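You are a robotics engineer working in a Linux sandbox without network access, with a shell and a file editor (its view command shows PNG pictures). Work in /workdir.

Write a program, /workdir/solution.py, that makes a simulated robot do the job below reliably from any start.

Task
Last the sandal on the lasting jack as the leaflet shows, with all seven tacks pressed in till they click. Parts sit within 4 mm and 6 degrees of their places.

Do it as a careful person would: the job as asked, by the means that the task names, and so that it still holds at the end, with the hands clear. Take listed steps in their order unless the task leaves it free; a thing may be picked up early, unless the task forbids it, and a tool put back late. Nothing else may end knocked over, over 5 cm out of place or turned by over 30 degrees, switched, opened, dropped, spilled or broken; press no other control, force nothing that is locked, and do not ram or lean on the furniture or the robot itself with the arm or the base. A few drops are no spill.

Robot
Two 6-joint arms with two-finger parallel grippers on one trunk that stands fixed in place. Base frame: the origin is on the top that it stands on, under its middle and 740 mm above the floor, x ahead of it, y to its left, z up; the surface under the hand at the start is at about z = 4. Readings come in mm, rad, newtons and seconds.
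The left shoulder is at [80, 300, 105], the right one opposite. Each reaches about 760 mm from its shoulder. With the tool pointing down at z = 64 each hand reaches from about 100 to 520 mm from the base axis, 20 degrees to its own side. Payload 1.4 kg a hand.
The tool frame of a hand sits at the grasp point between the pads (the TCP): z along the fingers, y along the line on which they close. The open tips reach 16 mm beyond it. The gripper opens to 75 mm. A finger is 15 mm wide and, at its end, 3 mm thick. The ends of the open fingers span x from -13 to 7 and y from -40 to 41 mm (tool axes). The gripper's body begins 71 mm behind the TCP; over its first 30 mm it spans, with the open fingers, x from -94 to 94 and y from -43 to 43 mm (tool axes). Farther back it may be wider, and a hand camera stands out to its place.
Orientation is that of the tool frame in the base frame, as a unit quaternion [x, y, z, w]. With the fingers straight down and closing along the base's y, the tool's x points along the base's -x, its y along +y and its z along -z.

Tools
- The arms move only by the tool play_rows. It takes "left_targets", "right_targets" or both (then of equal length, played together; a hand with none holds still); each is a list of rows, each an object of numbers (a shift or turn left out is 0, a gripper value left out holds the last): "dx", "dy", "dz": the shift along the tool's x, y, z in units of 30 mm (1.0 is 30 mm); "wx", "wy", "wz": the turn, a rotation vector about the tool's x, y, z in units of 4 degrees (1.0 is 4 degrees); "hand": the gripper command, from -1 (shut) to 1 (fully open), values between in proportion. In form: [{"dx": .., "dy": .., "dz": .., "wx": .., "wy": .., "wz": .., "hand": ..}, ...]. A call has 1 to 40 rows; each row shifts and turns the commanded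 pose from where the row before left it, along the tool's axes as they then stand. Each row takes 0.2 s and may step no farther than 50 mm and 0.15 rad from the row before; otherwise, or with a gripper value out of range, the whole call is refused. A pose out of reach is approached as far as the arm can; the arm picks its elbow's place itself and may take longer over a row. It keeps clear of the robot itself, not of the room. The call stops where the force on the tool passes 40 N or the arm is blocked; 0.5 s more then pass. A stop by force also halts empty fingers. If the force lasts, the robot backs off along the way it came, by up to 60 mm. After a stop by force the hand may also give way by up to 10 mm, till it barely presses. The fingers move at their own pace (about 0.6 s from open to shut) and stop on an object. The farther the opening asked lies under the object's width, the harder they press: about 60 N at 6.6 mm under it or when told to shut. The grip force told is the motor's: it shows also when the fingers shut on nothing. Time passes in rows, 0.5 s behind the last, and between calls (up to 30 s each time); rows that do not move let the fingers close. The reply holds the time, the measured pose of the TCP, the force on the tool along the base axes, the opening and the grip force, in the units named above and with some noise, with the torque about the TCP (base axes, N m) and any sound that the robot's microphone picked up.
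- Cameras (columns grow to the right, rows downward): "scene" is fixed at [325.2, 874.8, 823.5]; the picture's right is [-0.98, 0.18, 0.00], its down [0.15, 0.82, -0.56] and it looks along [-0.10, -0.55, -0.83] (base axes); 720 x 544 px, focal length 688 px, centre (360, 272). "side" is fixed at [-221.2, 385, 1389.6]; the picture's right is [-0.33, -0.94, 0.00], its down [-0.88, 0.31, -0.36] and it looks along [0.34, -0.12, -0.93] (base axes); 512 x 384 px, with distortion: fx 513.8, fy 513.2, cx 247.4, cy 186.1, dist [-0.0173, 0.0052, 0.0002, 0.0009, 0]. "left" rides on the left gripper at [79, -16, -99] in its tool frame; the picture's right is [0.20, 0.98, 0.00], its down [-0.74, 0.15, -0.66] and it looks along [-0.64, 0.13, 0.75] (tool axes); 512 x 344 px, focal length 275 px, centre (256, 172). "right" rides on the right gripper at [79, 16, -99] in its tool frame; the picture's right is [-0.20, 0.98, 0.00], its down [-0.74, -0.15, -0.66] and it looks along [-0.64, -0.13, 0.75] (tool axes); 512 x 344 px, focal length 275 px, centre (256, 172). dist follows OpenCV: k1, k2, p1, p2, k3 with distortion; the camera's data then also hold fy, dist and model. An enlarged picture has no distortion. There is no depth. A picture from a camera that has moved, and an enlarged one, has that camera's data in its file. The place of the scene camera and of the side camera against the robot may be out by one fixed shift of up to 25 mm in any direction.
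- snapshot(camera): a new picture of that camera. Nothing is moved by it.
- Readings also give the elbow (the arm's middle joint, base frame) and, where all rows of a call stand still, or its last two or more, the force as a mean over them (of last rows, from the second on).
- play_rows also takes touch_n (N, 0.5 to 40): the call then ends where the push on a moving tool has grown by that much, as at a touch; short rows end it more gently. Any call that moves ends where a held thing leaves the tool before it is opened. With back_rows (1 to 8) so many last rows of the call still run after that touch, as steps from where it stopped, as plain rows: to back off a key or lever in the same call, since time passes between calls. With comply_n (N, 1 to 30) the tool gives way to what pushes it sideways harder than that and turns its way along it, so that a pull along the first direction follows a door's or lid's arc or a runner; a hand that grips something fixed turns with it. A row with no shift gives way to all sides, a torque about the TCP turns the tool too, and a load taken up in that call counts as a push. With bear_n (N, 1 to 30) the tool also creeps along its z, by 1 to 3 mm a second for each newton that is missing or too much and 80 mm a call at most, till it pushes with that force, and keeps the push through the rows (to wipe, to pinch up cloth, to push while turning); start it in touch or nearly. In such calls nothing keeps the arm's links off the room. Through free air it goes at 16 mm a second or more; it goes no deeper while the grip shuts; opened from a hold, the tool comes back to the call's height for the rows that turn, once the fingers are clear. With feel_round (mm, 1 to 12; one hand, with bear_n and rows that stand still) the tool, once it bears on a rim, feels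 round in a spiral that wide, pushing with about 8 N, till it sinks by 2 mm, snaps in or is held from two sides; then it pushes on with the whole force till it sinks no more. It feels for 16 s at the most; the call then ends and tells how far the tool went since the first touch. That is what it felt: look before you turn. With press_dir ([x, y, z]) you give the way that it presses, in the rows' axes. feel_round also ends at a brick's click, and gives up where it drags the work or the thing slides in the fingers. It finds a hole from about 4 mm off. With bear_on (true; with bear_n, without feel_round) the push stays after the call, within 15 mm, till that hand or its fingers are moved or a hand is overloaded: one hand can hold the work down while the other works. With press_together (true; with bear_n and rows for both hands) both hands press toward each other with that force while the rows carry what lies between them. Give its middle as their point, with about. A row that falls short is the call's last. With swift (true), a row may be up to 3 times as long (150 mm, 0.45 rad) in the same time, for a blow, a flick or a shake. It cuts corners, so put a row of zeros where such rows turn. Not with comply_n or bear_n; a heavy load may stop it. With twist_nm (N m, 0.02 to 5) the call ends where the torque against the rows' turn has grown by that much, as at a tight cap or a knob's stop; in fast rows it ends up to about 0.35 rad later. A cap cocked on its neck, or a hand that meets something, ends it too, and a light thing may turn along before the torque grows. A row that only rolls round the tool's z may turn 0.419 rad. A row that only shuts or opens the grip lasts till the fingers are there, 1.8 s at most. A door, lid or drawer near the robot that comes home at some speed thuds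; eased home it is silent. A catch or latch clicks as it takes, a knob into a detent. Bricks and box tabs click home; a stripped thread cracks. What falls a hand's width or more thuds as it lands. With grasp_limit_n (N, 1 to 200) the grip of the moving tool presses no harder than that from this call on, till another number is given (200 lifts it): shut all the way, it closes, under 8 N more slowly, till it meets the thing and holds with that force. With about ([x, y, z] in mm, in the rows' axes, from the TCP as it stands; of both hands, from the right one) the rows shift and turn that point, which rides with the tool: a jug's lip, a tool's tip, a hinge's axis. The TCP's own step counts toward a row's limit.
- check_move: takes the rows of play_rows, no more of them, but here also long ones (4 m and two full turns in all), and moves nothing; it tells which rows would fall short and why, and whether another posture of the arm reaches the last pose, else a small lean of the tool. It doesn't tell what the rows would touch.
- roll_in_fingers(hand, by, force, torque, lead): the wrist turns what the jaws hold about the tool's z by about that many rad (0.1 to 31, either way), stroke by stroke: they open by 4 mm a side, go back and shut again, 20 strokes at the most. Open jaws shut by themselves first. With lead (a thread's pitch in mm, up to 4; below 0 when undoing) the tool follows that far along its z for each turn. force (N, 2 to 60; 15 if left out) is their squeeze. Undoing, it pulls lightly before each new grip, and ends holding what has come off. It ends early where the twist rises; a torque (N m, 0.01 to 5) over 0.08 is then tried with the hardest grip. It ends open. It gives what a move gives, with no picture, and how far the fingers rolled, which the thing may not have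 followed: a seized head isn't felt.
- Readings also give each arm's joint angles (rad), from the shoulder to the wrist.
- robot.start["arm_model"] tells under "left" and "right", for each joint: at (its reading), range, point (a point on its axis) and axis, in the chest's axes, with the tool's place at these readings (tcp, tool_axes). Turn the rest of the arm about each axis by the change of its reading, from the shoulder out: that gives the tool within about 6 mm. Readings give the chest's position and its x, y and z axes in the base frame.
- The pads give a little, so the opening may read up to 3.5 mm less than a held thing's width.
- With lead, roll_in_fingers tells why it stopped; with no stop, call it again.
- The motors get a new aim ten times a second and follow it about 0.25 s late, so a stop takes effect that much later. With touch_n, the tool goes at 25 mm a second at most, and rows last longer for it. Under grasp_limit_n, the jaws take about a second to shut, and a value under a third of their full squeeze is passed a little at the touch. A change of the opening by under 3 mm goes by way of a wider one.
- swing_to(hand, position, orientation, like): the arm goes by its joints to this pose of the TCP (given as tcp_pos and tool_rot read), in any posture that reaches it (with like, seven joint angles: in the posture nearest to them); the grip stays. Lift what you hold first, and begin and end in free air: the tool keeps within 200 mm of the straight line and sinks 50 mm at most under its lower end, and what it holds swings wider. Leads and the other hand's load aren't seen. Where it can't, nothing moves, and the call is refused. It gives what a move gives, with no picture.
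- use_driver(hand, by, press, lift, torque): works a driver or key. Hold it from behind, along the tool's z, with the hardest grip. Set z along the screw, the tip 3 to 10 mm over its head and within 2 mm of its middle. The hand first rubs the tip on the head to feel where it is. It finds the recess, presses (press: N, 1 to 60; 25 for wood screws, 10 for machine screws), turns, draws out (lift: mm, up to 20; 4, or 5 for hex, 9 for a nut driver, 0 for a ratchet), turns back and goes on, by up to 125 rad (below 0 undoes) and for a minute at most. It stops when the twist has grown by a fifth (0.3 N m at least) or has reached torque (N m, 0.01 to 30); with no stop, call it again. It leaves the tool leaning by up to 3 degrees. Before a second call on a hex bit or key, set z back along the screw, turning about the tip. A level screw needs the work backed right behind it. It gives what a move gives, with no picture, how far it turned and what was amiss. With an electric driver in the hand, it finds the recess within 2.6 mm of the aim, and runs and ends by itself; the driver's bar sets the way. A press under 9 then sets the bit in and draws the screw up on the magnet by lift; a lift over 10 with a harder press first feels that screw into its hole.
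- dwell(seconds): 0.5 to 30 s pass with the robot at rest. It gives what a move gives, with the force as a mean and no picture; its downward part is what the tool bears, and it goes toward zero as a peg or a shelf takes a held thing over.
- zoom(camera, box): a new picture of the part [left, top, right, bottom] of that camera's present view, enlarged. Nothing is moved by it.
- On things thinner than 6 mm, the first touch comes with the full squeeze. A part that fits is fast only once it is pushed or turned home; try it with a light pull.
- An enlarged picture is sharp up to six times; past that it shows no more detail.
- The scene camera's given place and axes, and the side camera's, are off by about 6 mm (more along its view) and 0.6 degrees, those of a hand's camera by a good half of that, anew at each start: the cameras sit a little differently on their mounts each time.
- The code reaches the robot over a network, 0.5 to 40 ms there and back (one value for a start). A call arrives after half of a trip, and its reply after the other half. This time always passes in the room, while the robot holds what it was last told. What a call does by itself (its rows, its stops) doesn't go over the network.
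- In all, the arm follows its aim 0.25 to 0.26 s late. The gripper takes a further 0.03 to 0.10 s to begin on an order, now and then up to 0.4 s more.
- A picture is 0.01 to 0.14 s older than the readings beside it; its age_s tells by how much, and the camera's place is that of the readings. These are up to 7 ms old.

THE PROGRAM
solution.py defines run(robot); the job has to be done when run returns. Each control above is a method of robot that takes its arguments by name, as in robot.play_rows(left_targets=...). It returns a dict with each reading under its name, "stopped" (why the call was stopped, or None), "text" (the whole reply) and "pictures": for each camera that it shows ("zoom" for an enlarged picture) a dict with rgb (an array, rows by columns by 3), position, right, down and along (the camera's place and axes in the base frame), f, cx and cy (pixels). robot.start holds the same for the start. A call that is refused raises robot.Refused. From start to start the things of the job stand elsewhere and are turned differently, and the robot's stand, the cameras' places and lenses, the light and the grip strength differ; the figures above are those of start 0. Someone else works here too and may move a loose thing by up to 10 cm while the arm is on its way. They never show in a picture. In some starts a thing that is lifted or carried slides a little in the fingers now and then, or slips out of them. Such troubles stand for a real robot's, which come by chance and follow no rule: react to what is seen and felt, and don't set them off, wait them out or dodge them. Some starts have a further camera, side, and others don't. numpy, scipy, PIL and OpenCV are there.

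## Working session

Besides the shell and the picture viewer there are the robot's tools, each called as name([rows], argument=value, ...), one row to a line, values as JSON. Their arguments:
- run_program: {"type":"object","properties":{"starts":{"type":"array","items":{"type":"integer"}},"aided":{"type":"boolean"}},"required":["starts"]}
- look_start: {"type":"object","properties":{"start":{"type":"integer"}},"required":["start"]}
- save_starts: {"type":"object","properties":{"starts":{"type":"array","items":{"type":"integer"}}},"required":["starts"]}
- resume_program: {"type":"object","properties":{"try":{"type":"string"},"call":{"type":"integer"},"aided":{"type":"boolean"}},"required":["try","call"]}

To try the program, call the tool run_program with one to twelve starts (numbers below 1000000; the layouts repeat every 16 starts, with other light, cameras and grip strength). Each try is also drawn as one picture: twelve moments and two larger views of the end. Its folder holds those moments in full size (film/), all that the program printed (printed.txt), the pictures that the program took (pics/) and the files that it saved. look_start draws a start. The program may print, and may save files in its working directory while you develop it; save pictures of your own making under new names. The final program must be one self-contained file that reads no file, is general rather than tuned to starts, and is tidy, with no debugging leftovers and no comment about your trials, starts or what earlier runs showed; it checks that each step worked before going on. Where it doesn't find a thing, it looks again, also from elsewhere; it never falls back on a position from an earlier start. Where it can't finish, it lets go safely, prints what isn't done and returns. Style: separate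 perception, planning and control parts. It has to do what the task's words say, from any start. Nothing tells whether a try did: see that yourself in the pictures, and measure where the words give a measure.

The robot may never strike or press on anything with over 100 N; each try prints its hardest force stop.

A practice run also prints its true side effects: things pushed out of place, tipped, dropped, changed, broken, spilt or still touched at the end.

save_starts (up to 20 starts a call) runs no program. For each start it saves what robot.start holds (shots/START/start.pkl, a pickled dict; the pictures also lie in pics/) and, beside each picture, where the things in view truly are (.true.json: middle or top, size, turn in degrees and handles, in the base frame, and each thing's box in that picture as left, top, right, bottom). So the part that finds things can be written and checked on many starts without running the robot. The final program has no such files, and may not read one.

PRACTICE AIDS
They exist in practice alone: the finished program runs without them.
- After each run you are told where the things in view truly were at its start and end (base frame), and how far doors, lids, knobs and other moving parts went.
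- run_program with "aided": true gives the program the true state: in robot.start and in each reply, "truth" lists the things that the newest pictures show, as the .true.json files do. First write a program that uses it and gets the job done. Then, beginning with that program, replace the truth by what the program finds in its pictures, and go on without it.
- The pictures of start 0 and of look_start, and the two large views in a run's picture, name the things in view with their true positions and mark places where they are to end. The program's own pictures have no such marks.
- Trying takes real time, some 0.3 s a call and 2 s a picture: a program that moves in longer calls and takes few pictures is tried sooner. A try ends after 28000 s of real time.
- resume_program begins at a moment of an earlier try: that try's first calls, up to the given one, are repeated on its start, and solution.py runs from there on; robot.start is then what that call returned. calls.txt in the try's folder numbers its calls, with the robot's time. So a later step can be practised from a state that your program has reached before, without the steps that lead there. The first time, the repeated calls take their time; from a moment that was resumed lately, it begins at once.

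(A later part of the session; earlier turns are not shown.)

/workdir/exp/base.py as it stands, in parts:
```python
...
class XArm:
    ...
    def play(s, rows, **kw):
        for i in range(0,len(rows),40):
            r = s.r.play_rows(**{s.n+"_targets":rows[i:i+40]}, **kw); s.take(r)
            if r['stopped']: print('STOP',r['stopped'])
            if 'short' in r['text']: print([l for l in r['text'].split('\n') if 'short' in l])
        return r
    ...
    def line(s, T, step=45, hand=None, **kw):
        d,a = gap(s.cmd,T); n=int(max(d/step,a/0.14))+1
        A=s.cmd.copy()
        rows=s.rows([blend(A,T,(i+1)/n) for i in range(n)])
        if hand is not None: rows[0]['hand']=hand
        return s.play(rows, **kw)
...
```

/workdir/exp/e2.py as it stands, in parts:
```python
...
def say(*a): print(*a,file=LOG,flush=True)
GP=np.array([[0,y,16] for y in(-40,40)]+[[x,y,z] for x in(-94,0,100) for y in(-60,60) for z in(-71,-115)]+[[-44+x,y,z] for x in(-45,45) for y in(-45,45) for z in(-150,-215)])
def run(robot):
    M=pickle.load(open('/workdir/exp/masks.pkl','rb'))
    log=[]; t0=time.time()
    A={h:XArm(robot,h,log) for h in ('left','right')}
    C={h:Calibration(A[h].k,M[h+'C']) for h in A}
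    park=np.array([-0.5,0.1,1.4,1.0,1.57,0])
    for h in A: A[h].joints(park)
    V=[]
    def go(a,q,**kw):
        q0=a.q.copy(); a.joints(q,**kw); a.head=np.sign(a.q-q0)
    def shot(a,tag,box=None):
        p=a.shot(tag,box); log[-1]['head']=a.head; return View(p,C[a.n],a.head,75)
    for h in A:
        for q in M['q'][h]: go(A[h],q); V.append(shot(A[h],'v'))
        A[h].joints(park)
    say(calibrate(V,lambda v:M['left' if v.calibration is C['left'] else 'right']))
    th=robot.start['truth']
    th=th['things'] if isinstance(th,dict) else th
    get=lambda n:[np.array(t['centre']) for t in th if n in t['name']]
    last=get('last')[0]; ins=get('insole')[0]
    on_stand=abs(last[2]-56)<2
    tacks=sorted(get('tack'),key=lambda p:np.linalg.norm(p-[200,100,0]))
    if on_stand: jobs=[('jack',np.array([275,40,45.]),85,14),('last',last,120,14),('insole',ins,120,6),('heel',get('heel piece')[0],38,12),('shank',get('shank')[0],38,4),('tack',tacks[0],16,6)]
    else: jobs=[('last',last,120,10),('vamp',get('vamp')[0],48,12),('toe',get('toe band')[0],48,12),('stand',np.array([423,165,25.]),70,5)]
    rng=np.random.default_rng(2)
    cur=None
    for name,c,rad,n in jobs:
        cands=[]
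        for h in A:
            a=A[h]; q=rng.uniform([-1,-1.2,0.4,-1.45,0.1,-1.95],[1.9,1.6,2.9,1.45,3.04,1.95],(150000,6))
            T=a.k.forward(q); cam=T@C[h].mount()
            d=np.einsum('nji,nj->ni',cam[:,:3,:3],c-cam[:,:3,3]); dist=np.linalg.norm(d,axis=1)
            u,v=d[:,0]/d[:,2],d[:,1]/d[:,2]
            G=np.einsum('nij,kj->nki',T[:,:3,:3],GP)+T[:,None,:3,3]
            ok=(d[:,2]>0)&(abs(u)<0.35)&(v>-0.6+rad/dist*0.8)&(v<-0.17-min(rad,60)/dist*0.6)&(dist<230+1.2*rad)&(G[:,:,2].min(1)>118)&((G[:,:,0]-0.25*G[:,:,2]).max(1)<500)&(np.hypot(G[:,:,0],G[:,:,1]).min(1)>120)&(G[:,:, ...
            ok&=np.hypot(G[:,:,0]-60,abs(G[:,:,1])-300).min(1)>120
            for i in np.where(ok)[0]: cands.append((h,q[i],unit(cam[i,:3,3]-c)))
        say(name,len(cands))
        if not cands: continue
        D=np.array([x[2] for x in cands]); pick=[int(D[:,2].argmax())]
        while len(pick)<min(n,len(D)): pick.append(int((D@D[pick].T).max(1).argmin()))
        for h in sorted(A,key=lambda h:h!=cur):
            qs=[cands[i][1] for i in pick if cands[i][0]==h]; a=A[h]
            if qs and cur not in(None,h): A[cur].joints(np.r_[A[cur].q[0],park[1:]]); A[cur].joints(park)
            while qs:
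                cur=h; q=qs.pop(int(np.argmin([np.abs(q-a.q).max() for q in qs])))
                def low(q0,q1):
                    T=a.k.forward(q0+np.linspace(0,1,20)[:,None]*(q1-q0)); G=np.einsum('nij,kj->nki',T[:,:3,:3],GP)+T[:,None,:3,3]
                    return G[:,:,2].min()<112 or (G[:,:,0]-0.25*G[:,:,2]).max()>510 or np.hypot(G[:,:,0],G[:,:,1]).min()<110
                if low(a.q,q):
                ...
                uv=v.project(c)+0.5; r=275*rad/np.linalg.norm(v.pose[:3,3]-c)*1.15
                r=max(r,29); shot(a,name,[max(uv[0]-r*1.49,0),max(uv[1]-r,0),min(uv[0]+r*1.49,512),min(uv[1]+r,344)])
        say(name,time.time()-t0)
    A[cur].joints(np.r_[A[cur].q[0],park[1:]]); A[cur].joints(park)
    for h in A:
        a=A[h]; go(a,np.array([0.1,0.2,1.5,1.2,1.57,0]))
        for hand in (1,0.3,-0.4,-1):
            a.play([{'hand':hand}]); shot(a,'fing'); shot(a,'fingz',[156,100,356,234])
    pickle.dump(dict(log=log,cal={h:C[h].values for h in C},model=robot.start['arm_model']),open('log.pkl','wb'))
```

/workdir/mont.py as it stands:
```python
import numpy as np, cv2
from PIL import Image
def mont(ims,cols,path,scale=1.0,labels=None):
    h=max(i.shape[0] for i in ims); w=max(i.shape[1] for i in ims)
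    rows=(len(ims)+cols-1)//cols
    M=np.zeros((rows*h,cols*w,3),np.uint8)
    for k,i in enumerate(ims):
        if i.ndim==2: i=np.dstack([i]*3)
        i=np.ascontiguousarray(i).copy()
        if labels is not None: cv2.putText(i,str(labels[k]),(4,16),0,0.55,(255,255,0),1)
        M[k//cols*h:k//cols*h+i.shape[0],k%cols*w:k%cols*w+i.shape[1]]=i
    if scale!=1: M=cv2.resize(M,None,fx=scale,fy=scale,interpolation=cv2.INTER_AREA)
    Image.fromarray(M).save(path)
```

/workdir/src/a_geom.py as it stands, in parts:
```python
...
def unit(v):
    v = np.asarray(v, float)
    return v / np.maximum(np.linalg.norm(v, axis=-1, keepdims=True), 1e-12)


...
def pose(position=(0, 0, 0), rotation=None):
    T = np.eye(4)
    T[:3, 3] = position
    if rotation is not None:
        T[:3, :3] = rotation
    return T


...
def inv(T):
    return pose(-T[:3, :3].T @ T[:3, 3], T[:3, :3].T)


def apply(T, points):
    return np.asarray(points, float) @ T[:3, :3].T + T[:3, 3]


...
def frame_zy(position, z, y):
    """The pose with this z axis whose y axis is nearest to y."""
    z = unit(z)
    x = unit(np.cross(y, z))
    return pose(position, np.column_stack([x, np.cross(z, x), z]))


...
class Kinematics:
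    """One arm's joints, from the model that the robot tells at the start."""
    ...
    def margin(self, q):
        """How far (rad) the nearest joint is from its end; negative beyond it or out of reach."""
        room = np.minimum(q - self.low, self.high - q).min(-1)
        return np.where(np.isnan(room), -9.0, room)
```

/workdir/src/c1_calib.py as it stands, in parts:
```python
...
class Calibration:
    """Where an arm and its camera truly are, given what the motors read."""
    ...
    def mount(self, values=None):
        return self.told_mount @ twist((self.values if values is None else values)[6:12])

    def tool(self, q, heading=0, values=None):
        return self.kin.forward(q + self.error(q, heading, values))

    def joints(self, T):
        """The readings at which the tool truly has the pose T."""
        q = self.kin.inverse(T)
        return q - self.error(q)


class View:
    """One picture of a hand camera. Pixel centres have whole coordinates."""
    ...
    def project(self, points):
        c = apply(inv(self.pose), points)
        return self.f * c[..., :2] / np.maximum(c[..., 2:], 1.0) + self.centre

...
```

run_program(starts=[6,12], aided=true)

```text
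start 6: the program ran to its end; ended at 190 s after 152 calls; force stops 0; side effects: none; picture: runs/006_start6/film.png
truly, at the start (base frame, mm): flat-soled last middle [423.0, 127.0, 56.0], turned -90.0 degrees; punched insole middle [413.0, -143.0, 15.0], turned -90.0 degrees; short shank middle [333.0, -18.0, 1.0], turned -94.0 degrees; pink vamp strap middle [292.0, -116.0, 14.0], turned 157.0 degrees; glitter toe band middle [247.0, -94.0, 16.0], turned -119.0 degrees; gold heel piece middle [126.0, 201.0, 14.0], turned -40.0 degrees; lasting tack middle [491.0, 29.0, 6.0], turned -154.0 degrees; lasting tack middle [175.0, 60.0, 6.0], turned -174.0 degrees; lasting tack middle [86.0, -80.0, 6.0], turned -27.0 degrees; lasting tack middle [348.0, 113.0, 6.0], turned 103.0 degrees; lasting tack middle [265.0, 315.0, 6.0], turned 150.0 degrees; lasting tack middle [464.0, 275.0, 6.0], turned 139.0 degrees; lasting tack middle [117.0, 114.0, 6.0], turned -50.0 degrees; jewel stud middle [438.0, -394.0, 22.0], turned 0.0 degrees; bent shank middle [258.0, -372.0, 35.0], turned 0.0 degrees; tall silver strap middle [470.0, -462.0, 34.0], turned 0.0 degrees
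truly, at the end (base frame, mm): flat-soled last middle [423.0, 127.0, 56.0], turned -90.0 degrees; punched insole middle [413.0, -143.0, 15.0], turned -90.0 degrees; short shank middle [333.0, -18.0, 1.0], turned -94.0 degrees; pink vamp strap middle [292.0, -116.0, 14.0], turned 157.0 degrees; glitter toe band middle [247.0, -94.0, 16.0], turned -119.0 degrees; gold heel piece middle [126.0, 201.0, 14.0], turned -40.0 degrees; lasting tack middle [491.0, 29.0, 6.0], turned -154.0 degrees; lasting tack middle [175.0, 60.0, 6.0], turned -174.0 degrees; lasting tack middle [86.0, -80.0, 6.0], turned -27.0 degrees; lasting tack middle [348.0, 113.0, 6.0], turned 103.0 degrees; lasting tack middle [265.0, 315.0, 6.0], turned 150.0 degrees; lasting tack middle [464.0, 275.0, 6.0], turned 139.0 degrees; lasting tack middle [117.0, 114.0, 6.0], turned -50.0 degrees; jewel stud middle [438.0, -394.0, 22.0], turned 0.0 degrees; bent shank middle [258.0, -372.0, 35.0], turned 0.0 degrees; tall silver strap middle [470.0, -462.0, 34.0], turned 0.0 degrees

start 12: the program ran to its end; ended at 163 s after 116 calls; force stops 0; side effects: none; picture: runs/006_start12/film.png
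truly, at the start (base frame, mm): flat-soled last middle [535.0, 186.0, 29.0], turned -105.0 degrees; punched insole middle [413.0, -143.0, 15.0], turned -90.0 degrees; short shank middle [420.0, 43.0, 1.0], turned -17.0 degrees; pink vamp strap middle [167.0, -79.0, 12.0], turned -87.0 degrees; glitter toe band middle [193.0, 70.0, 16.0], turned 94.0 degrees; gold heel piece middle [314.0, 294.0, 14.0], turned -119.0 degrees; lasting tack middle [254.0, -107.0, 6.0], turned -147.0 degrees; lasting tack middle [315.0, 130.0, 6.0], turned -148.0 degrees; lasting tack middle [385.0, 184.0, 13.0], turned -143.0 degrees; lasting tack middle [500.0, 0.0, 6.0], turned 102.0 degrees; lasting tack middle [224.0, 266.0, 13.0], turned 53.0 degrees; lasting tack middle [206.0, 310.0, 6.0], turned 97.0 degrees; lasting tack middle [168.0, 211.0, 6.0], turned -11.0 degrees; jewel stud middle [438.0, -394.0, 22.0], turned 0.0 degrees; bent shank middle [258.0, -372.0, 35.0], turned 0.0 degrees; tall silver strap middle [470.0, -462.0, 34.0], turned 0.0 degrees
truly, at the end (base frame, mm): flat-soled last middle [535.0, 186.0, 29.0], turned -105.0 degrees; punched insole middle [413.0, -143.0, 15.0], turned -90.0 degrees; short shank middle [420.0, 43.0, 1.0], turned -17.0 degrees; pink vamp strap middle [167.0, -79.0, 12.0], turned -87.0 degrees; glitter toe band middle [193.0, 70.0, 16.0], turned 94.0 degrees; gold heel piece middle [314.0, 294.0, 14.0], turned -119.0 degrees; lasting tack middle [254.0, -107.0, 6.0], turned -147.0 degrees; lasting tack middle [315.0, 130.0, 6.0], turned -148.0 degrees; lasting tack middle [385.0, 184.0, 13.0], turned -143.0 degrees; lasting tack middle [500.0, 0.0, 6.0], turned 102.0 degrees; lasting tack middle [224.0, 266.0, 13.0], turned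 53.0 degrees; lasting tack middle [206.0, 310.0, 6.0], turned 97.0 degrees; lasting tack middle [168.0, 211.0, 6.0], turned -11.0 degrees; jewel stud middle [438.0, -394.0, 22.0], turned 0.0 degrees; bent shank middle [258.0, -372.0, 35.0], turned 0.0 degrees; tall silver strap middle [470.0, -462.0, 34.0], turned 0.0 degrees
```

```bash
cd /workdir; cat runs/006*/log.txt
```

```text
[382 482 577 372 548 392 471 353 235 419 505 549 226 625 410 386]
last 8
last 123.77465963363647
vamp 1
vamp 137.5118646621704
toe 1
toe 150.89132475852966
stand 14
stand 183.7947964668274
[366 508 485 433 398 500 508 358 298 285 363 441 108 566 391 318]
jack 8
jack 116.3782045841217
last 10
last 165.39650869369507
insole 5
insole 194.11245155334473
heel 1
heel 205.33776426315308
shank 3
shank 221.69677352905273
tack 0
```

```bash
cd /workdir; cat > dev.py <<'E'
import pickle,sys,time,os
import numpy as np
from mont import mont
exec(open('/workdir/src/a_geom.py').read()); exec(open('/workdir/src/c1_calib.py').read())
np.set_printoptions(suppress=True,precision=2,linewidth=170)
def load(run):
    D=pickle.load(open(f'/workdir/runs/{run}/log.pkl','rb')); M=pickle.load(open('/workdir/exp/masks.pkl','rb'))
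    C={h:Calibration(Kinematics(D['model'][h],np.array([0,0,105.])),M[h+'C']) for h in('left','right')}
    for h in C: C[h].values=D['cal'][h]
    V={}
    for l in D['log']:
        v=View(l['pic'],C[l['arm']],l['head'],l['opening']); v.arm=l['arm']; V.setdefault(l['tag'],[]).append(v)
    return V,C
E
python - <<'E'
from dev import *
V,C=load('006_start6'); W,_=load('006_start12')
print({k:len(v) for k,v in V.items()},{k:len(v) for k,v in W.items()})
ims=[v.rgb for v in V['jack'][:3]+V['last'][:2]+W['last'][:4]+W['vamp']+W['toe']+V['heel']]
mont(ims,3,'pics/a.png')
E
```

```text
{'v': 16, 'v2': 27, 'jack': 8, 'last': 10, 'insole': 5, 'heel': 1, 'shank': 3, 'fing': 8, 'fingz': 8} {'v': 16, 'v2': 15, 'last': 8, 'vamp': 1, 'toe': 1, 'stand': 5, 'fing': 8, 'fingz': 8}
```

View /workdir/pics/a.png

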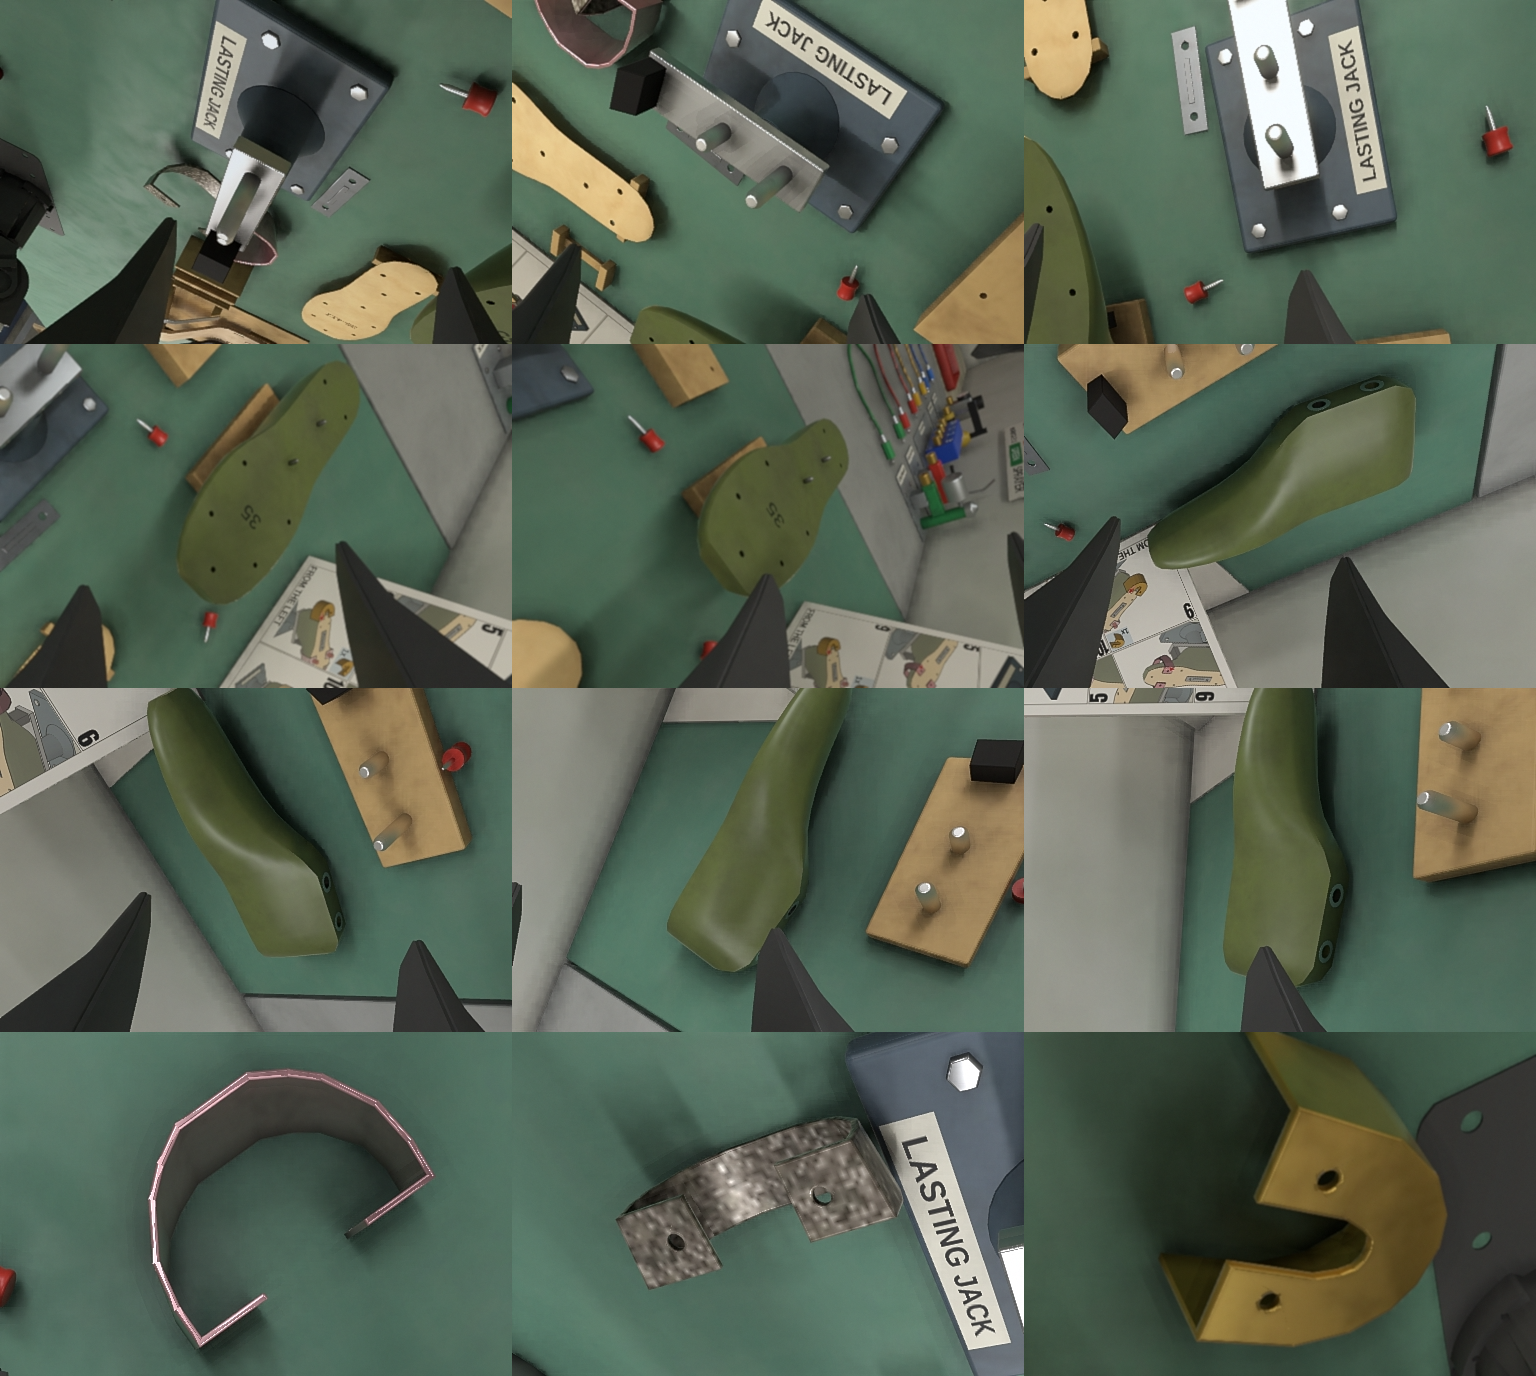

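```bash
cd /workdir; python - <<'E'
s=open('exp/e2.py').read()
a=s.index("    if on_stand: jobs"); b=s.index("            d=np.einsum('nji,nj->ni',cam")
s=s[:a]+"""    if on_stand: jobs=[('jack',np.array([275,40,55.]),85,12),('last',last,120,10),('heel',get('heel piece')[0],38,12),('shank',get('shank')[0],38,3),('tack',tacks[0],16,5)]
    elif last[1]>250: jobs=[('last',last,120,16),('toe',get('toe band')[0],48,10),('stand',np.array([423,165,25.]),70,4)]
    else: jobs=[('vamp',get('vamp')[0],48,14),('toe',get('toe band')[0],48,12),('heel',get('heel piece')[0],38,8),('last',last,120,8)]
    def floor(G): return np.where(np.minimum(np.hypot(G[...,0]-last[0],G[...,1]-last[1])-40,np.hypot(G[...,0]-275,G[...,1]-40))<110,128,78)
    rng=np.random.default_rng(2)
    cur=None
    for name,c,rad,n in jobs:
        cands=[]
        for h in A:
            a=A[h]; N=40000
            dirs=unit(rng.normal(size=(N,3))); dirs[:,2]=abs(dirs[:,2]); dist=rng.uniform(130+rad,230+1.2*rad,N)
            aim=unit(np.c_[rng.uniform(-.35,.35,N),rng.uniform(-.55,-.2,N),np.ones(N)])
            def fr(z,y):
                x=unit(np.cross(y,z)); return np.stack([x,np.cross(z,x),z],-1)
            cam=np.tile(np.eye(4),(N,1,1)); cam[:,:3,:3]=fr(-dirs,rng.normal(size=(N,3)))@np.swapaxes(fr(aim,Y),1,2); cam[:,:3,3]=c+dirs*dist[:,None]
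            T=cam@inv(C[h].mount()); q=C[h].joints(T); ok=a.k.margin(q)>0.08; q,T,cam=q[ok],T[ok],cam[ok]
"""+s[b:]
s=s.replace("(G[:,:,2].min(1)>118)","((G[:,:,2]-floor(G)).min(1)>0)").replace("G[:,:,2].min()<112","(G[:,:,2]-floor(G)).min()<-8")
a=s.index("    for h in A:\n        a=A[h]; go(a,np.array([0.1,0.2")
s=s[:a]+"""    if on_stand:
        a,b=A['left'],A['right']
        go(a,C['left'].joints(frame_zy([330,130,240],[0.8,0,-0.6],Y)))
        ctr=apply(C['left'].tool(a.q),[-20,0,-50])
        N=20000; dirs=unit(rng.normal(size=(N,3))*[.15,0,.15]+[0,-1,0.1]); aim=unit(np.c_[rng.uniform(-.2,.2,N),rng.uniform(-.38,-.34,N),np.ones(N)])
        cam=np.tile(np.eye(4),(N,1,1)); cam[:,:3,:3]=fr(-dirs,rng.normal(size=(N,3)))@np.swapaxes(fr(aim,Y),1,2); cam[:,:3,3]=ctr+dirs*400
        T=cam@inv(C['right'].mount()); q=C['right'].joints(T); G=np.einsum('nij,kj->nki',T[:,:3,:3],GP)+T[:,None,:3,3]
        sc=np.where((G[:,:,2].min(1)>140)&(G[:,:,0].max(1)<540),b.k.margin(q),-9); say('view',sc.max())
        go(b,q[sc.argmax()]); q0=a.q.copy()
        for hand in (1,-1):
          for r in np.array([-1.57,-0.8,0,0.8,1.57])*hand:
            q0[5]=r; go(a,q0,hand=hand); a.play([{}]); Tl=C['left'].tool(a.q)
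            v=shot(b,'g'); log[-1]['other']=Tl
            for pt,rad in (([-10,0,-50],100),([-5,0,-15],45)):
                uv=v.project(apply(Tl,pt))+0.5; r=275*rad/400
                shot(b,'gz',[max(uv[0]-r*1.49,0),max(uv[1]-r,0),min(uv[0]+r*1.49,512),min(uv[1]+r,344)]); log[-1]['other']=Tl
"""+s[s.index("    pickle.dump(dict(log"):]
open('exp/e3.py','w').write(s)
E
cat src/a_geom.py src/c1_calib.py exp/base.py exp/e3.py > solution.py; sed -i "s/v.arm=l\['arm'\];/v.arm=l['arm']; v.other=l.get('other');/" dev.py
```

```text
(no output)
```

run_program(starts=[6,12,10], aided=true)

```text
start 6: the program ran to its end; ended at 237 s after 204 calls; force stops 0; side effects: none; picture: runs/007_start6/film.png
truly, at the start (base frame, mm): flat-soled last middle [423.0, 127.0, 56.0], turned -90.0 degrees; punched insole middle [413.0, -143.0, 15.0], turned -90.0 degrees; short shank middle [333.0, -18.0, 1.0], turned -94.0 degrees; pink vamp strap middle [292.0, -116.0, 14.0], turned 157.0 degrees; glitter toe band middle [247.0, -94.0, 16.0], turned -119.0 degrees; gold heel piece middle [126.0, 201.0, 14.0], turned -40.0 degrees; lasting tack middle [491.0, 29.0, 6.0], turned -154.0 degrees; lasting tack middle [175.0, 60.0, 6.0], turned -174.0 degrees; lasting tack middle [86.0, -80.0, 6.0], turned -27.0 degrees; lasting tack middle [348.0, 113.0, 6.0], turned 103.0 degrees; lasting tack middle [265.0, 315.0, 6.0], turned 150.0 degrees; lasting tack middle [464.0, 275.0, 6.0], turned 139.0 degrees; lasting tack middle [117.0, 114.0, 6.0], turned -50.0 degrees; jewel stud middle [438.0, -394.0, 22.0], turned 0.0 degrees; bent shank middle [258.0, -372.0, 35.0], turned 0.0 degrees; tall silver strap middle [470.0, -462.0, 34.0], turned 0.0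 degrees
truly, at the end (base frame, mm): flat-soled last middle [423.0, 127.0, 56.0], turned -90.0 degrees; punched insole middle [413.0, -143.0, 15.0], turned -90.0 degrees; short shank middle [333.0, -18.0, 1.0], turned -94.0 degrees; pink vamp strap middle [292.0, -116.0, 14.0], turned 157.0 degrees; glitter toe band middle [247.0, -94.0, 16.0], turned -119.0 degrees; gold heel piece middle [126.0, 201.0, 14.0], turned -40.0 degrees; lasting tack middle [491.0, 29.0, 6.0], turned -154.0 degrees; lasting tack middle [175.0, 60.0, 6.0], turned -174.0 degrees; lasting tack middle [86.0, -80.0, 6.0], turned -27.0 degrees; lasting tack middle [348.0, 113.0, 6.0], turned 103.0 degrees; lasting tack middle [265.0, 315.0, 6.0], turned 150.0 degrees; lasting tack middle [464.0, 275.0, 6.0], turned 139.0 degrees; lasting tack middle [117.0, 114.0, 6.0], turned -50.0 degrees; bent shank middle [258.0, -372.0, 35.0], turned 0.0 degrees; lasting leaflet middle [631.0, -51.0, 133.0], turned -92.0 degrees; jewel stud middle [438.0, -394.0, 22.0], turned 0.0 degrees

start 12: the program ran to its end; ended at 219 s after 166 calls; force stops 0; side effects: none; picture: runs/007_start12/film.png
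truly, at the start (base frame, mm): flat-soled last middle [535.0, 186.0, 29.0], turned -105.0 degrees; punched insole middle [413.0, -143.0, 15.0], turned -90.0 degrees; short shank middle [420.0, 43.0, 1.0], turned -17.0 degrees; pink vamp strap middle [167.0, -79.0, 12.0], turned -87.0 degrees; glitter toe band middle [193.0, 70.0, 16.0], turned 94.0 degrees; gold heel piece middle [314.0, 294.0, 14.0], turned -119.0 degrees; lasting tack middle [254.0, -107.0, 6.0], turned -147.0 degrees; lasting tack middle [315.0, 130.0, 6.0], turned -148.0 degrees; lasting tack middle [385.0, 184.0, 13.0], turned -143.0 degrees; lasting tack middle [500.0, 0.0, 6.0], turned 102.0 degrees; lasting tack middle [224.0, 266.0, 13.0], turned 53.0 degrees; lasting tack middle [206.0, 310.0, 6.0], turned 97.0 degrees; lasting tack middle [168.0, 211.0, 6.0], turned -11.0 degrees; jewel stud middle [438.0, -394.0, 22.0], turned 0.0 degrees; bent shank middle [258.0, -372.0, 35.0], turned 0.0 degrees; tall silver strap middle [470.0, -462.0, 34.0], turned 0.0 degrees
truly, at the end (base frame, mm): flat-soled last middle [535.0, 186.0, 29.0], turned -105.0 degrees; punched insole middle [413.0, -143.0, 15.0], turned -90.0 degrees; short shank middle [420.0, 43.0, 1.0], turned -17.0 degrees; pink vamp strap middle [167.0, -79.0, 12.0], turned -87.0 degrees; glitter toe band middle [193.0, 70.0, 16.0], turned 94.0 degrees; gold heel piece middle [314.0, 294.0, 14.0], turned -119.0 degrees; lasting tack middle [254.0, -107.0, 6.0], turned -147.0 degrees; lasting tack middle [315.0, 130.0, 6.0], turned -148.0 degrees; lasting tack middle [385.0, 184.0, 13.0], turned -143.0 degrees; lasting tack middle [500.0, 0.0, 6.0], turned 102.0 degrees; lasting tack middle [224.0, 266.0, 13.0], turned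 53.0 degrees; lasting tack middle [206.0, 310.0, 6.0], turned 97.0 degrees; lasting tack middle [168.0, 211.0, 6.0], turned -11.0 degrees; tall silver strap middle [470.0, -462.0, 34.0], turned 0.0 degrees; padded heel pin middle [498.0, -546.0, 33.0], turned 0.0 degrees; left footbed middle [311.0, -454.0, 33.0], turned 0.0 degrees

start 10: the program ran to its end; ended at 152 s after 130 calls; force stops 0; side effects: none; picture: runs/007_start10/film.png
truly, at the start (base frame, mm): flat-soled last middle [273.0, 297.0, 27.0], turned -165.0 degrees; punched insole middle [413.0, -143.0, 15.0], turned -90.0 degrees; short shank middle [416.0, -252.0, 18.0], turned -117.0 degrees; pink vamp strap middle [268.0, -119.0, 12.0], turned -145.0 degrees; glitter toe band middle [159.0, -196.0, 16.0], turned -24.0 degrees; gold heel piece middle [161.0, 55.0, 14.0], turned -26.0 degrees; lasting tack middle [518.0, 78.0, 6.0], turned 51.0 degrees; lasting tack middle [322.0, -81.0, 6.0], turned 128.0 degrees; lasting tack middle [246.0, 122.0, 6.0], turned -115.0 degrees; lasting tack middle [459.0, 151.0, 6.0], turned 0.0 degrees; lasting tack middle [273.0, -135.0, 6.0], turned 1.0 degrees; lasting tack middle [404.0, 69.0, 6.0], turned 139.0 degrees; lasting tack middle [290.0, -68.0, 6.0], turned -103.0 degrees; jewel stud middle [438.0, -394.0, 22.0], turned 0.0 degrees; bent shank middle [258.0, -372.0, 35.0], turned 0.0 degrees; tall silver strap middle [470.0, -462.0, 34.0], turned 0.0 degrees
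truly, at the end (base frame, mm): flat-soled last middle [273.0, 297.0, 27.0], turned -165.0 degrees; punched insole middle [413.0, -143.0, 15.0], turned -90.0 degrees; short shank middle [416.0, -252.0, 18.0], turned -117.0 degrees; pink vamp strap middle [268.0, -119.0, 12.0], turned -145.0 degrees; glitter toe band middle [159.0, -196.0, 16.0], turned -24.0 degrees; gold heel piece middle [161.0, 55.0, 14.0], turned -26.0 degrees; lasting tack middle [518.0, 78.0, 6.0], turned 51.0 degrees; lasting tack middle [322.0, -81.0, 6.0], turned 128.0 degrees; lasting tack middle [246.0, 122.0, 6.0], turned -115.0 degrees; lasting tack middle [459.0, 151.0, 6.0], turned 0.0 degrees; lasting tack middle [273.0, -135.0, 6.0], turned 1.0 degrees; lasting tack middle [404.0, 69.0, 6.0], turned 139.0 degrees; lasting tack middle [290.0, -68.0, 6.0], turned -103.0 degrees; padded heel pin middle [498.0, -546.0, 33.0], turned 0.0 degrees; left footbed middle [311.0, -454.0, 33.0], turned 0.0 degrees; jewel stud middle [438.0, -394.0, 22.0], turned 0.0 degrees
```

```bash
cd /workdir; cat runs/007*/log.txt
```

```text
[431 488 594 272 381 537 592 391 387 476 298 593  74 655 504 415]
last 20
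last 145.08133244514465
toe 79
skip
toe 175.70309329032898
stand 404
stand 198.0855667591095
[346 576 537 376 540 377 449 389 240 402 491 513 261 605 414 376]
vamp 171
skip
skip
vamp 144.90983033180237
toe 103
skip
skip
skip
toe 185.78309440612793
heel 518
heel 218.98414731025696
last 186
last 251.60031723976135
[390 541 516 422 357 511 560 339 279 307 384 435 117 625 360 320]
jack 278
jack 139.4114053249359
last 174
last 175.7450406551361
heel 40
skip
skip
skip
skip
skip
heel 205.65766763687134
shank 302
shank 219.19775295257568
tack 2
skip
tack 229.40795803070068
view 0.7261321047159847
```

```bash
cd /workdir; python - <<'E'
from dev import *
V,C=load('007_start6')
print({k:len(v) for k,v in V.items()})
def grid(v,T,step=20):
    im=(255*(v.rgb/255.)**0.6).astype(np.uint8).copy()
    for x in range(-100,101,step):
        for z in range(-120,21,step):
            p=v.project(apply(T,[x,0,z])); cv2.circle(im,tuple(np.round(p).astype(int)),2 if x or z else 4,(255,0,0) if x and z else (255,255,0),-1)
    return im
G=V['gz']
mont([grid(v,v.other) for v in (G[0],G[2],G[4],G[8],G[14],G[18],G[5],G[15],G[19])],3,'pics/a.png')
E
```

```text
{'v': 16, 'v2': 33, 'jack': 12, 'last': 10, 'heel': 7, 'shank': 3, 'tack': 1, 'g': 10, 'gz': 20}
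```

View /workdir/pics/a.png

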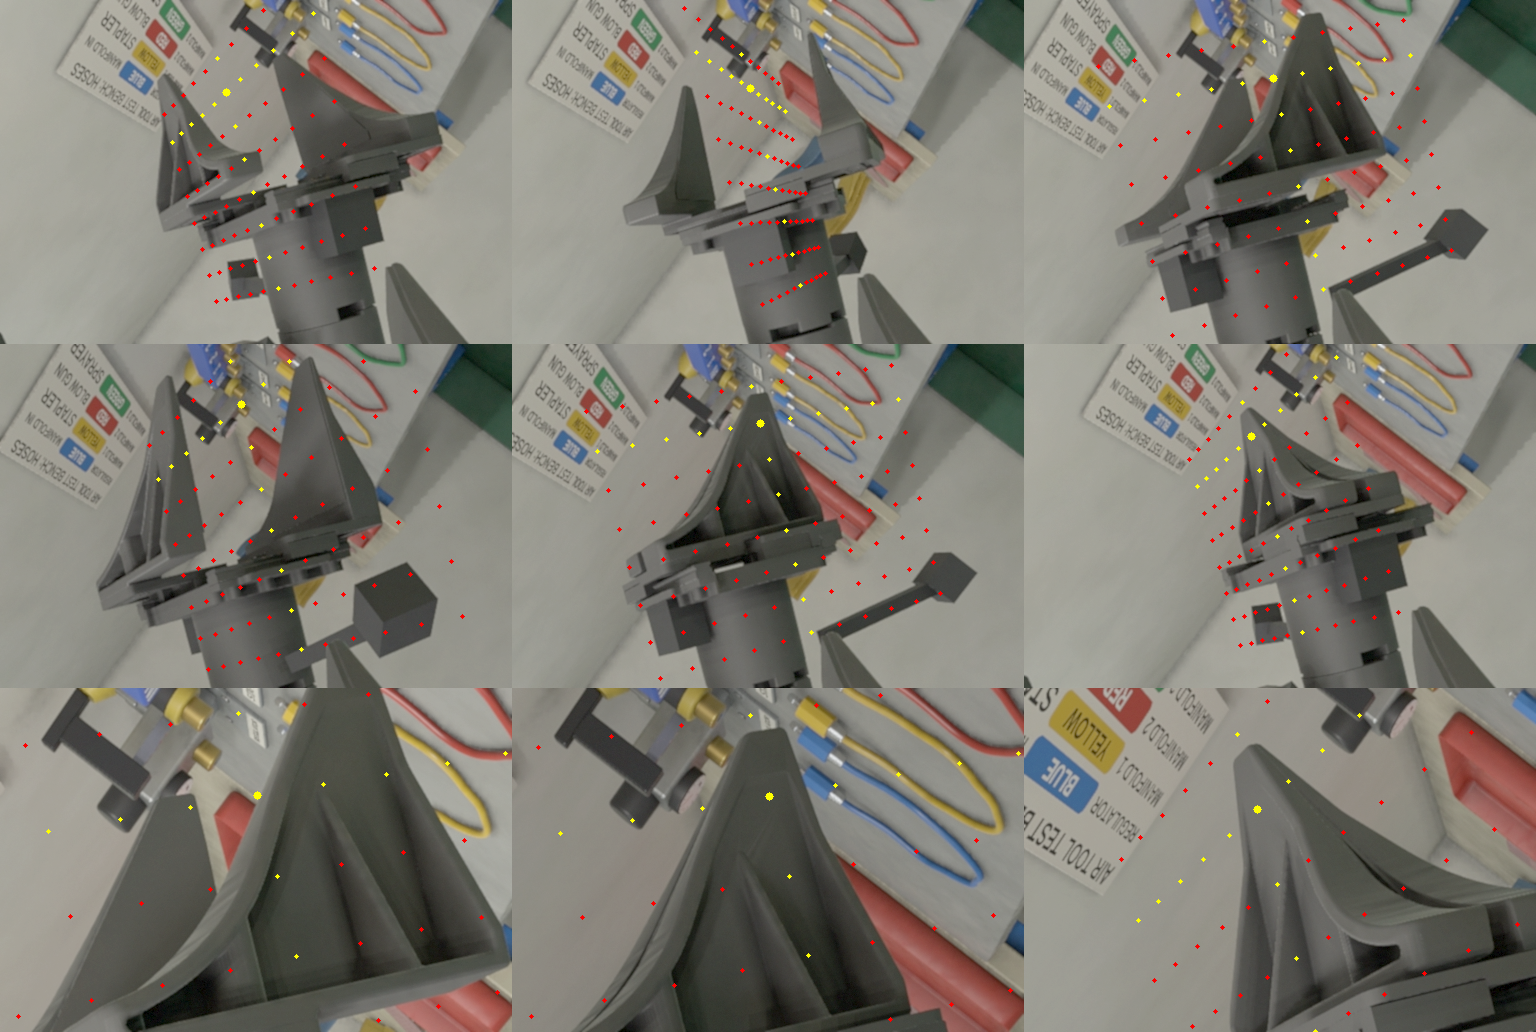

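```bash
cd /workdir; cat >> dev.py <<'E'
def ortho(v,T,xr,yr,sc=4,step=10,gamma=0.7):
    """plane z=0 of frame T; x to the right, y up"""
    xs=np.arange(xr[0],xr[1],1/sc); ys=np.arange(yr[1],yr[0],-1/sc)
    G=np.stack(list(np.meshgrid(xs,ys))+[np.zeros((len(ys),len(xs)))],-1)
    p=v.project(apply(T,G)).astype(np.float32)
    im=cv2.remap(v.rgb,p[...,0],p[...,1],cv2.INTER_CUBIC); im=(255*(im/255.)**gamma).astype(np.uint8)
    o=im.copy()
    for x in range(int(np.ceil(xr[0]/step))*step,int(xr[1])+1,step):
        u=int(round((x-xr[0])*sc)); cv2.line(o,(u,0),(u,len(ys)),(255,255,0) if x==0 else (255,255,255),1)
        if x%(2*step)==0: cv2.putText(im,str(x),(u+1,len(ys)-3),0,0.35,(255,255,0),1); cv2.putText(o,str(x),(u+1,len(ys)-3),0,0.35,(255,255,0),1)
    for y in range(int(np.ceil(yr[0]/step))*step,int(yr[1])+1,step):
        u=int(round((yr[1]-y)*sc)); cv2.line(o,(0,u),(len(xs),u),(255,255,0) if y==0 else (255,255,255),1)
        if y%(2*step)==0: cv2.putText(im,str(y),(1,u-2),0,0.35,(255,255,0),1); cv2.putText(o,str(y),(1,u-2),0,0.35,(255,255,0),1)
    return cv2.addWeighted(im,0.7,o,0.3,0)
def plane(o,x,y): return pose(o,np.column_stack([x,y,np.cross(x,y)]))
E
python - <<'E'
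from dev import *
V,C=load('007_start6')
G=V['gz']
for i in range(0,20,2): print(i,apply(inv(G[i].other),G[i].pose[:3,3]),V['g'][i//2].opening)
ims=[]
for i,y in ((0,37.5),(8,37.5),(14,0)):
    ims.append(ortho(G[i],G[i].other@plane([0,y*(1 if i==0 else -1) if i!=8 else -37.5,0],X,Z),(-105,25),(-105,25)))
mont(ims,3,'pics/a.png')
E
```

```text
0 [-382.26  203.97 -103.45] 75.2
2 [-429.33  -86.68 -102.76] 75.2
4 [-249.71 -336.16 -103.95] 75.2
6 [  54.65 -382.32 -102.24] 75.2
8 [ 292.11 -208.04 -104.05] 75.2
10 [ 294.24 -204.78 -103.68] 75.2
12 [  58.94 -381.47 -103.51] 75.2
14 [-247.45 -339.93 -105.67] 75.2
16 [-428.91  -92.26 -103.06] 75.2
18 [-383.24  202.88 -104.83] 75.2
```

View /workdir/pics/a.png

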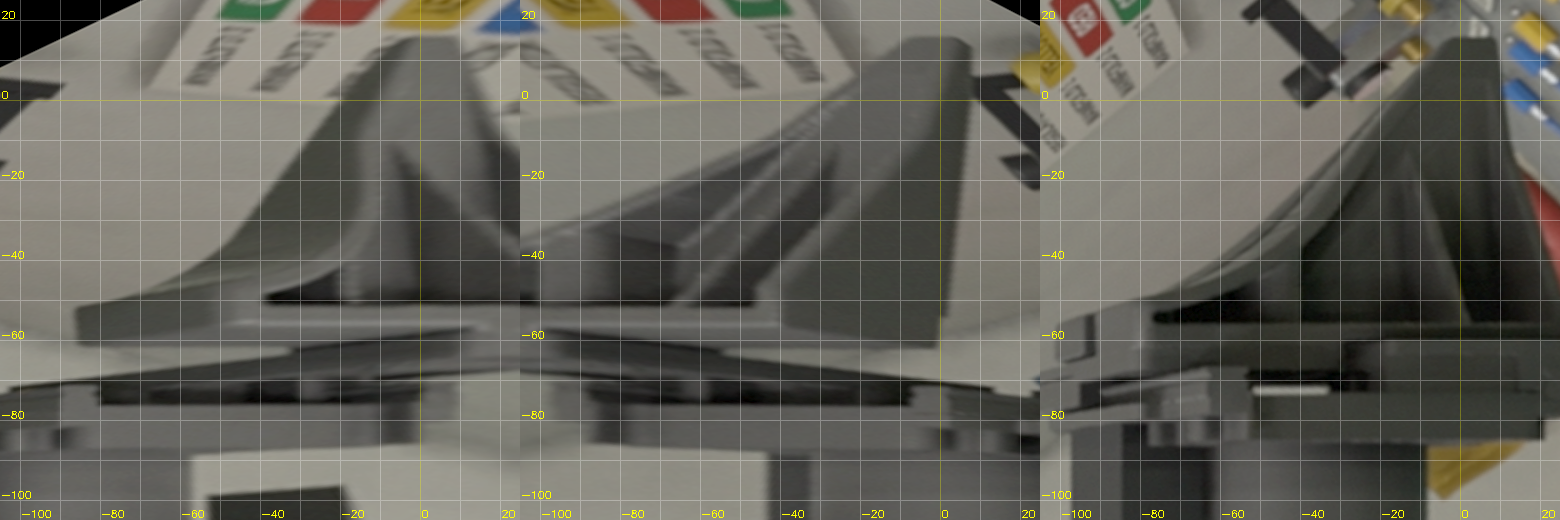

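```bash
cd /workdir; python - <<'E'
from dev import *
V,C=load('007_start6')
G=V['gz']
xs=np.arange(-110,110,0.5); ys=np.arange(-100,100,0.5)
ims=[]
for z in (14,8,0,-15,-30,-45,-57,-80):
    P=np.stack(list(np.meshgrid(xs,ys))+[np.full((len(ys),len(xs)),z)],-1)
    acc=[]
    for i in range(10):
        v=G[i]; p=v.project(apply(v.other,P)).astype(np.float32)
        g=cv2.remap(v.rgb.max(2),p[...,0],p[...,1],cv2.INTER_LINEAR,borderValue=0); acc.append(g)
    im=np.max(acc,0); im=np.dstack([np.clip((im-40.)*2.5,0,255).astype(np.uint8)]*3).copy()
    for k in range(-100,101,10):
        c=(255,255,0) if k==0 else (255,0,0)
        for j in range(-100,101,10): cv2.circle(im,(int((k+110)*2),int((j+100)*2)),1,(255,255,0) if k==0 or j==0 else (255,0,0),-1)
    ims.append(im[:, :300] if z>-70 else im[:,:300])
mont(ims,4,'pics/a.png',labels=(14,8,0,-15,-30,-45,-57,-80),scale=1.25)
W,_=load('006_start6'); print([v.opening for v in W['fing']])
mont([(255*(v.rgb/255.)**0.6).astype(np.uint8) for v in (W['fing'][0],W['fing'][1],W['fing'][3],W['fingz'][0],W['fingz'][2],W['fingz'][3])],3,'pics/b.png')
E
```

```text
[75.0, 49.1, 23.2, 0.0, 75.2, 48.9, 23.0, 0.1]
```

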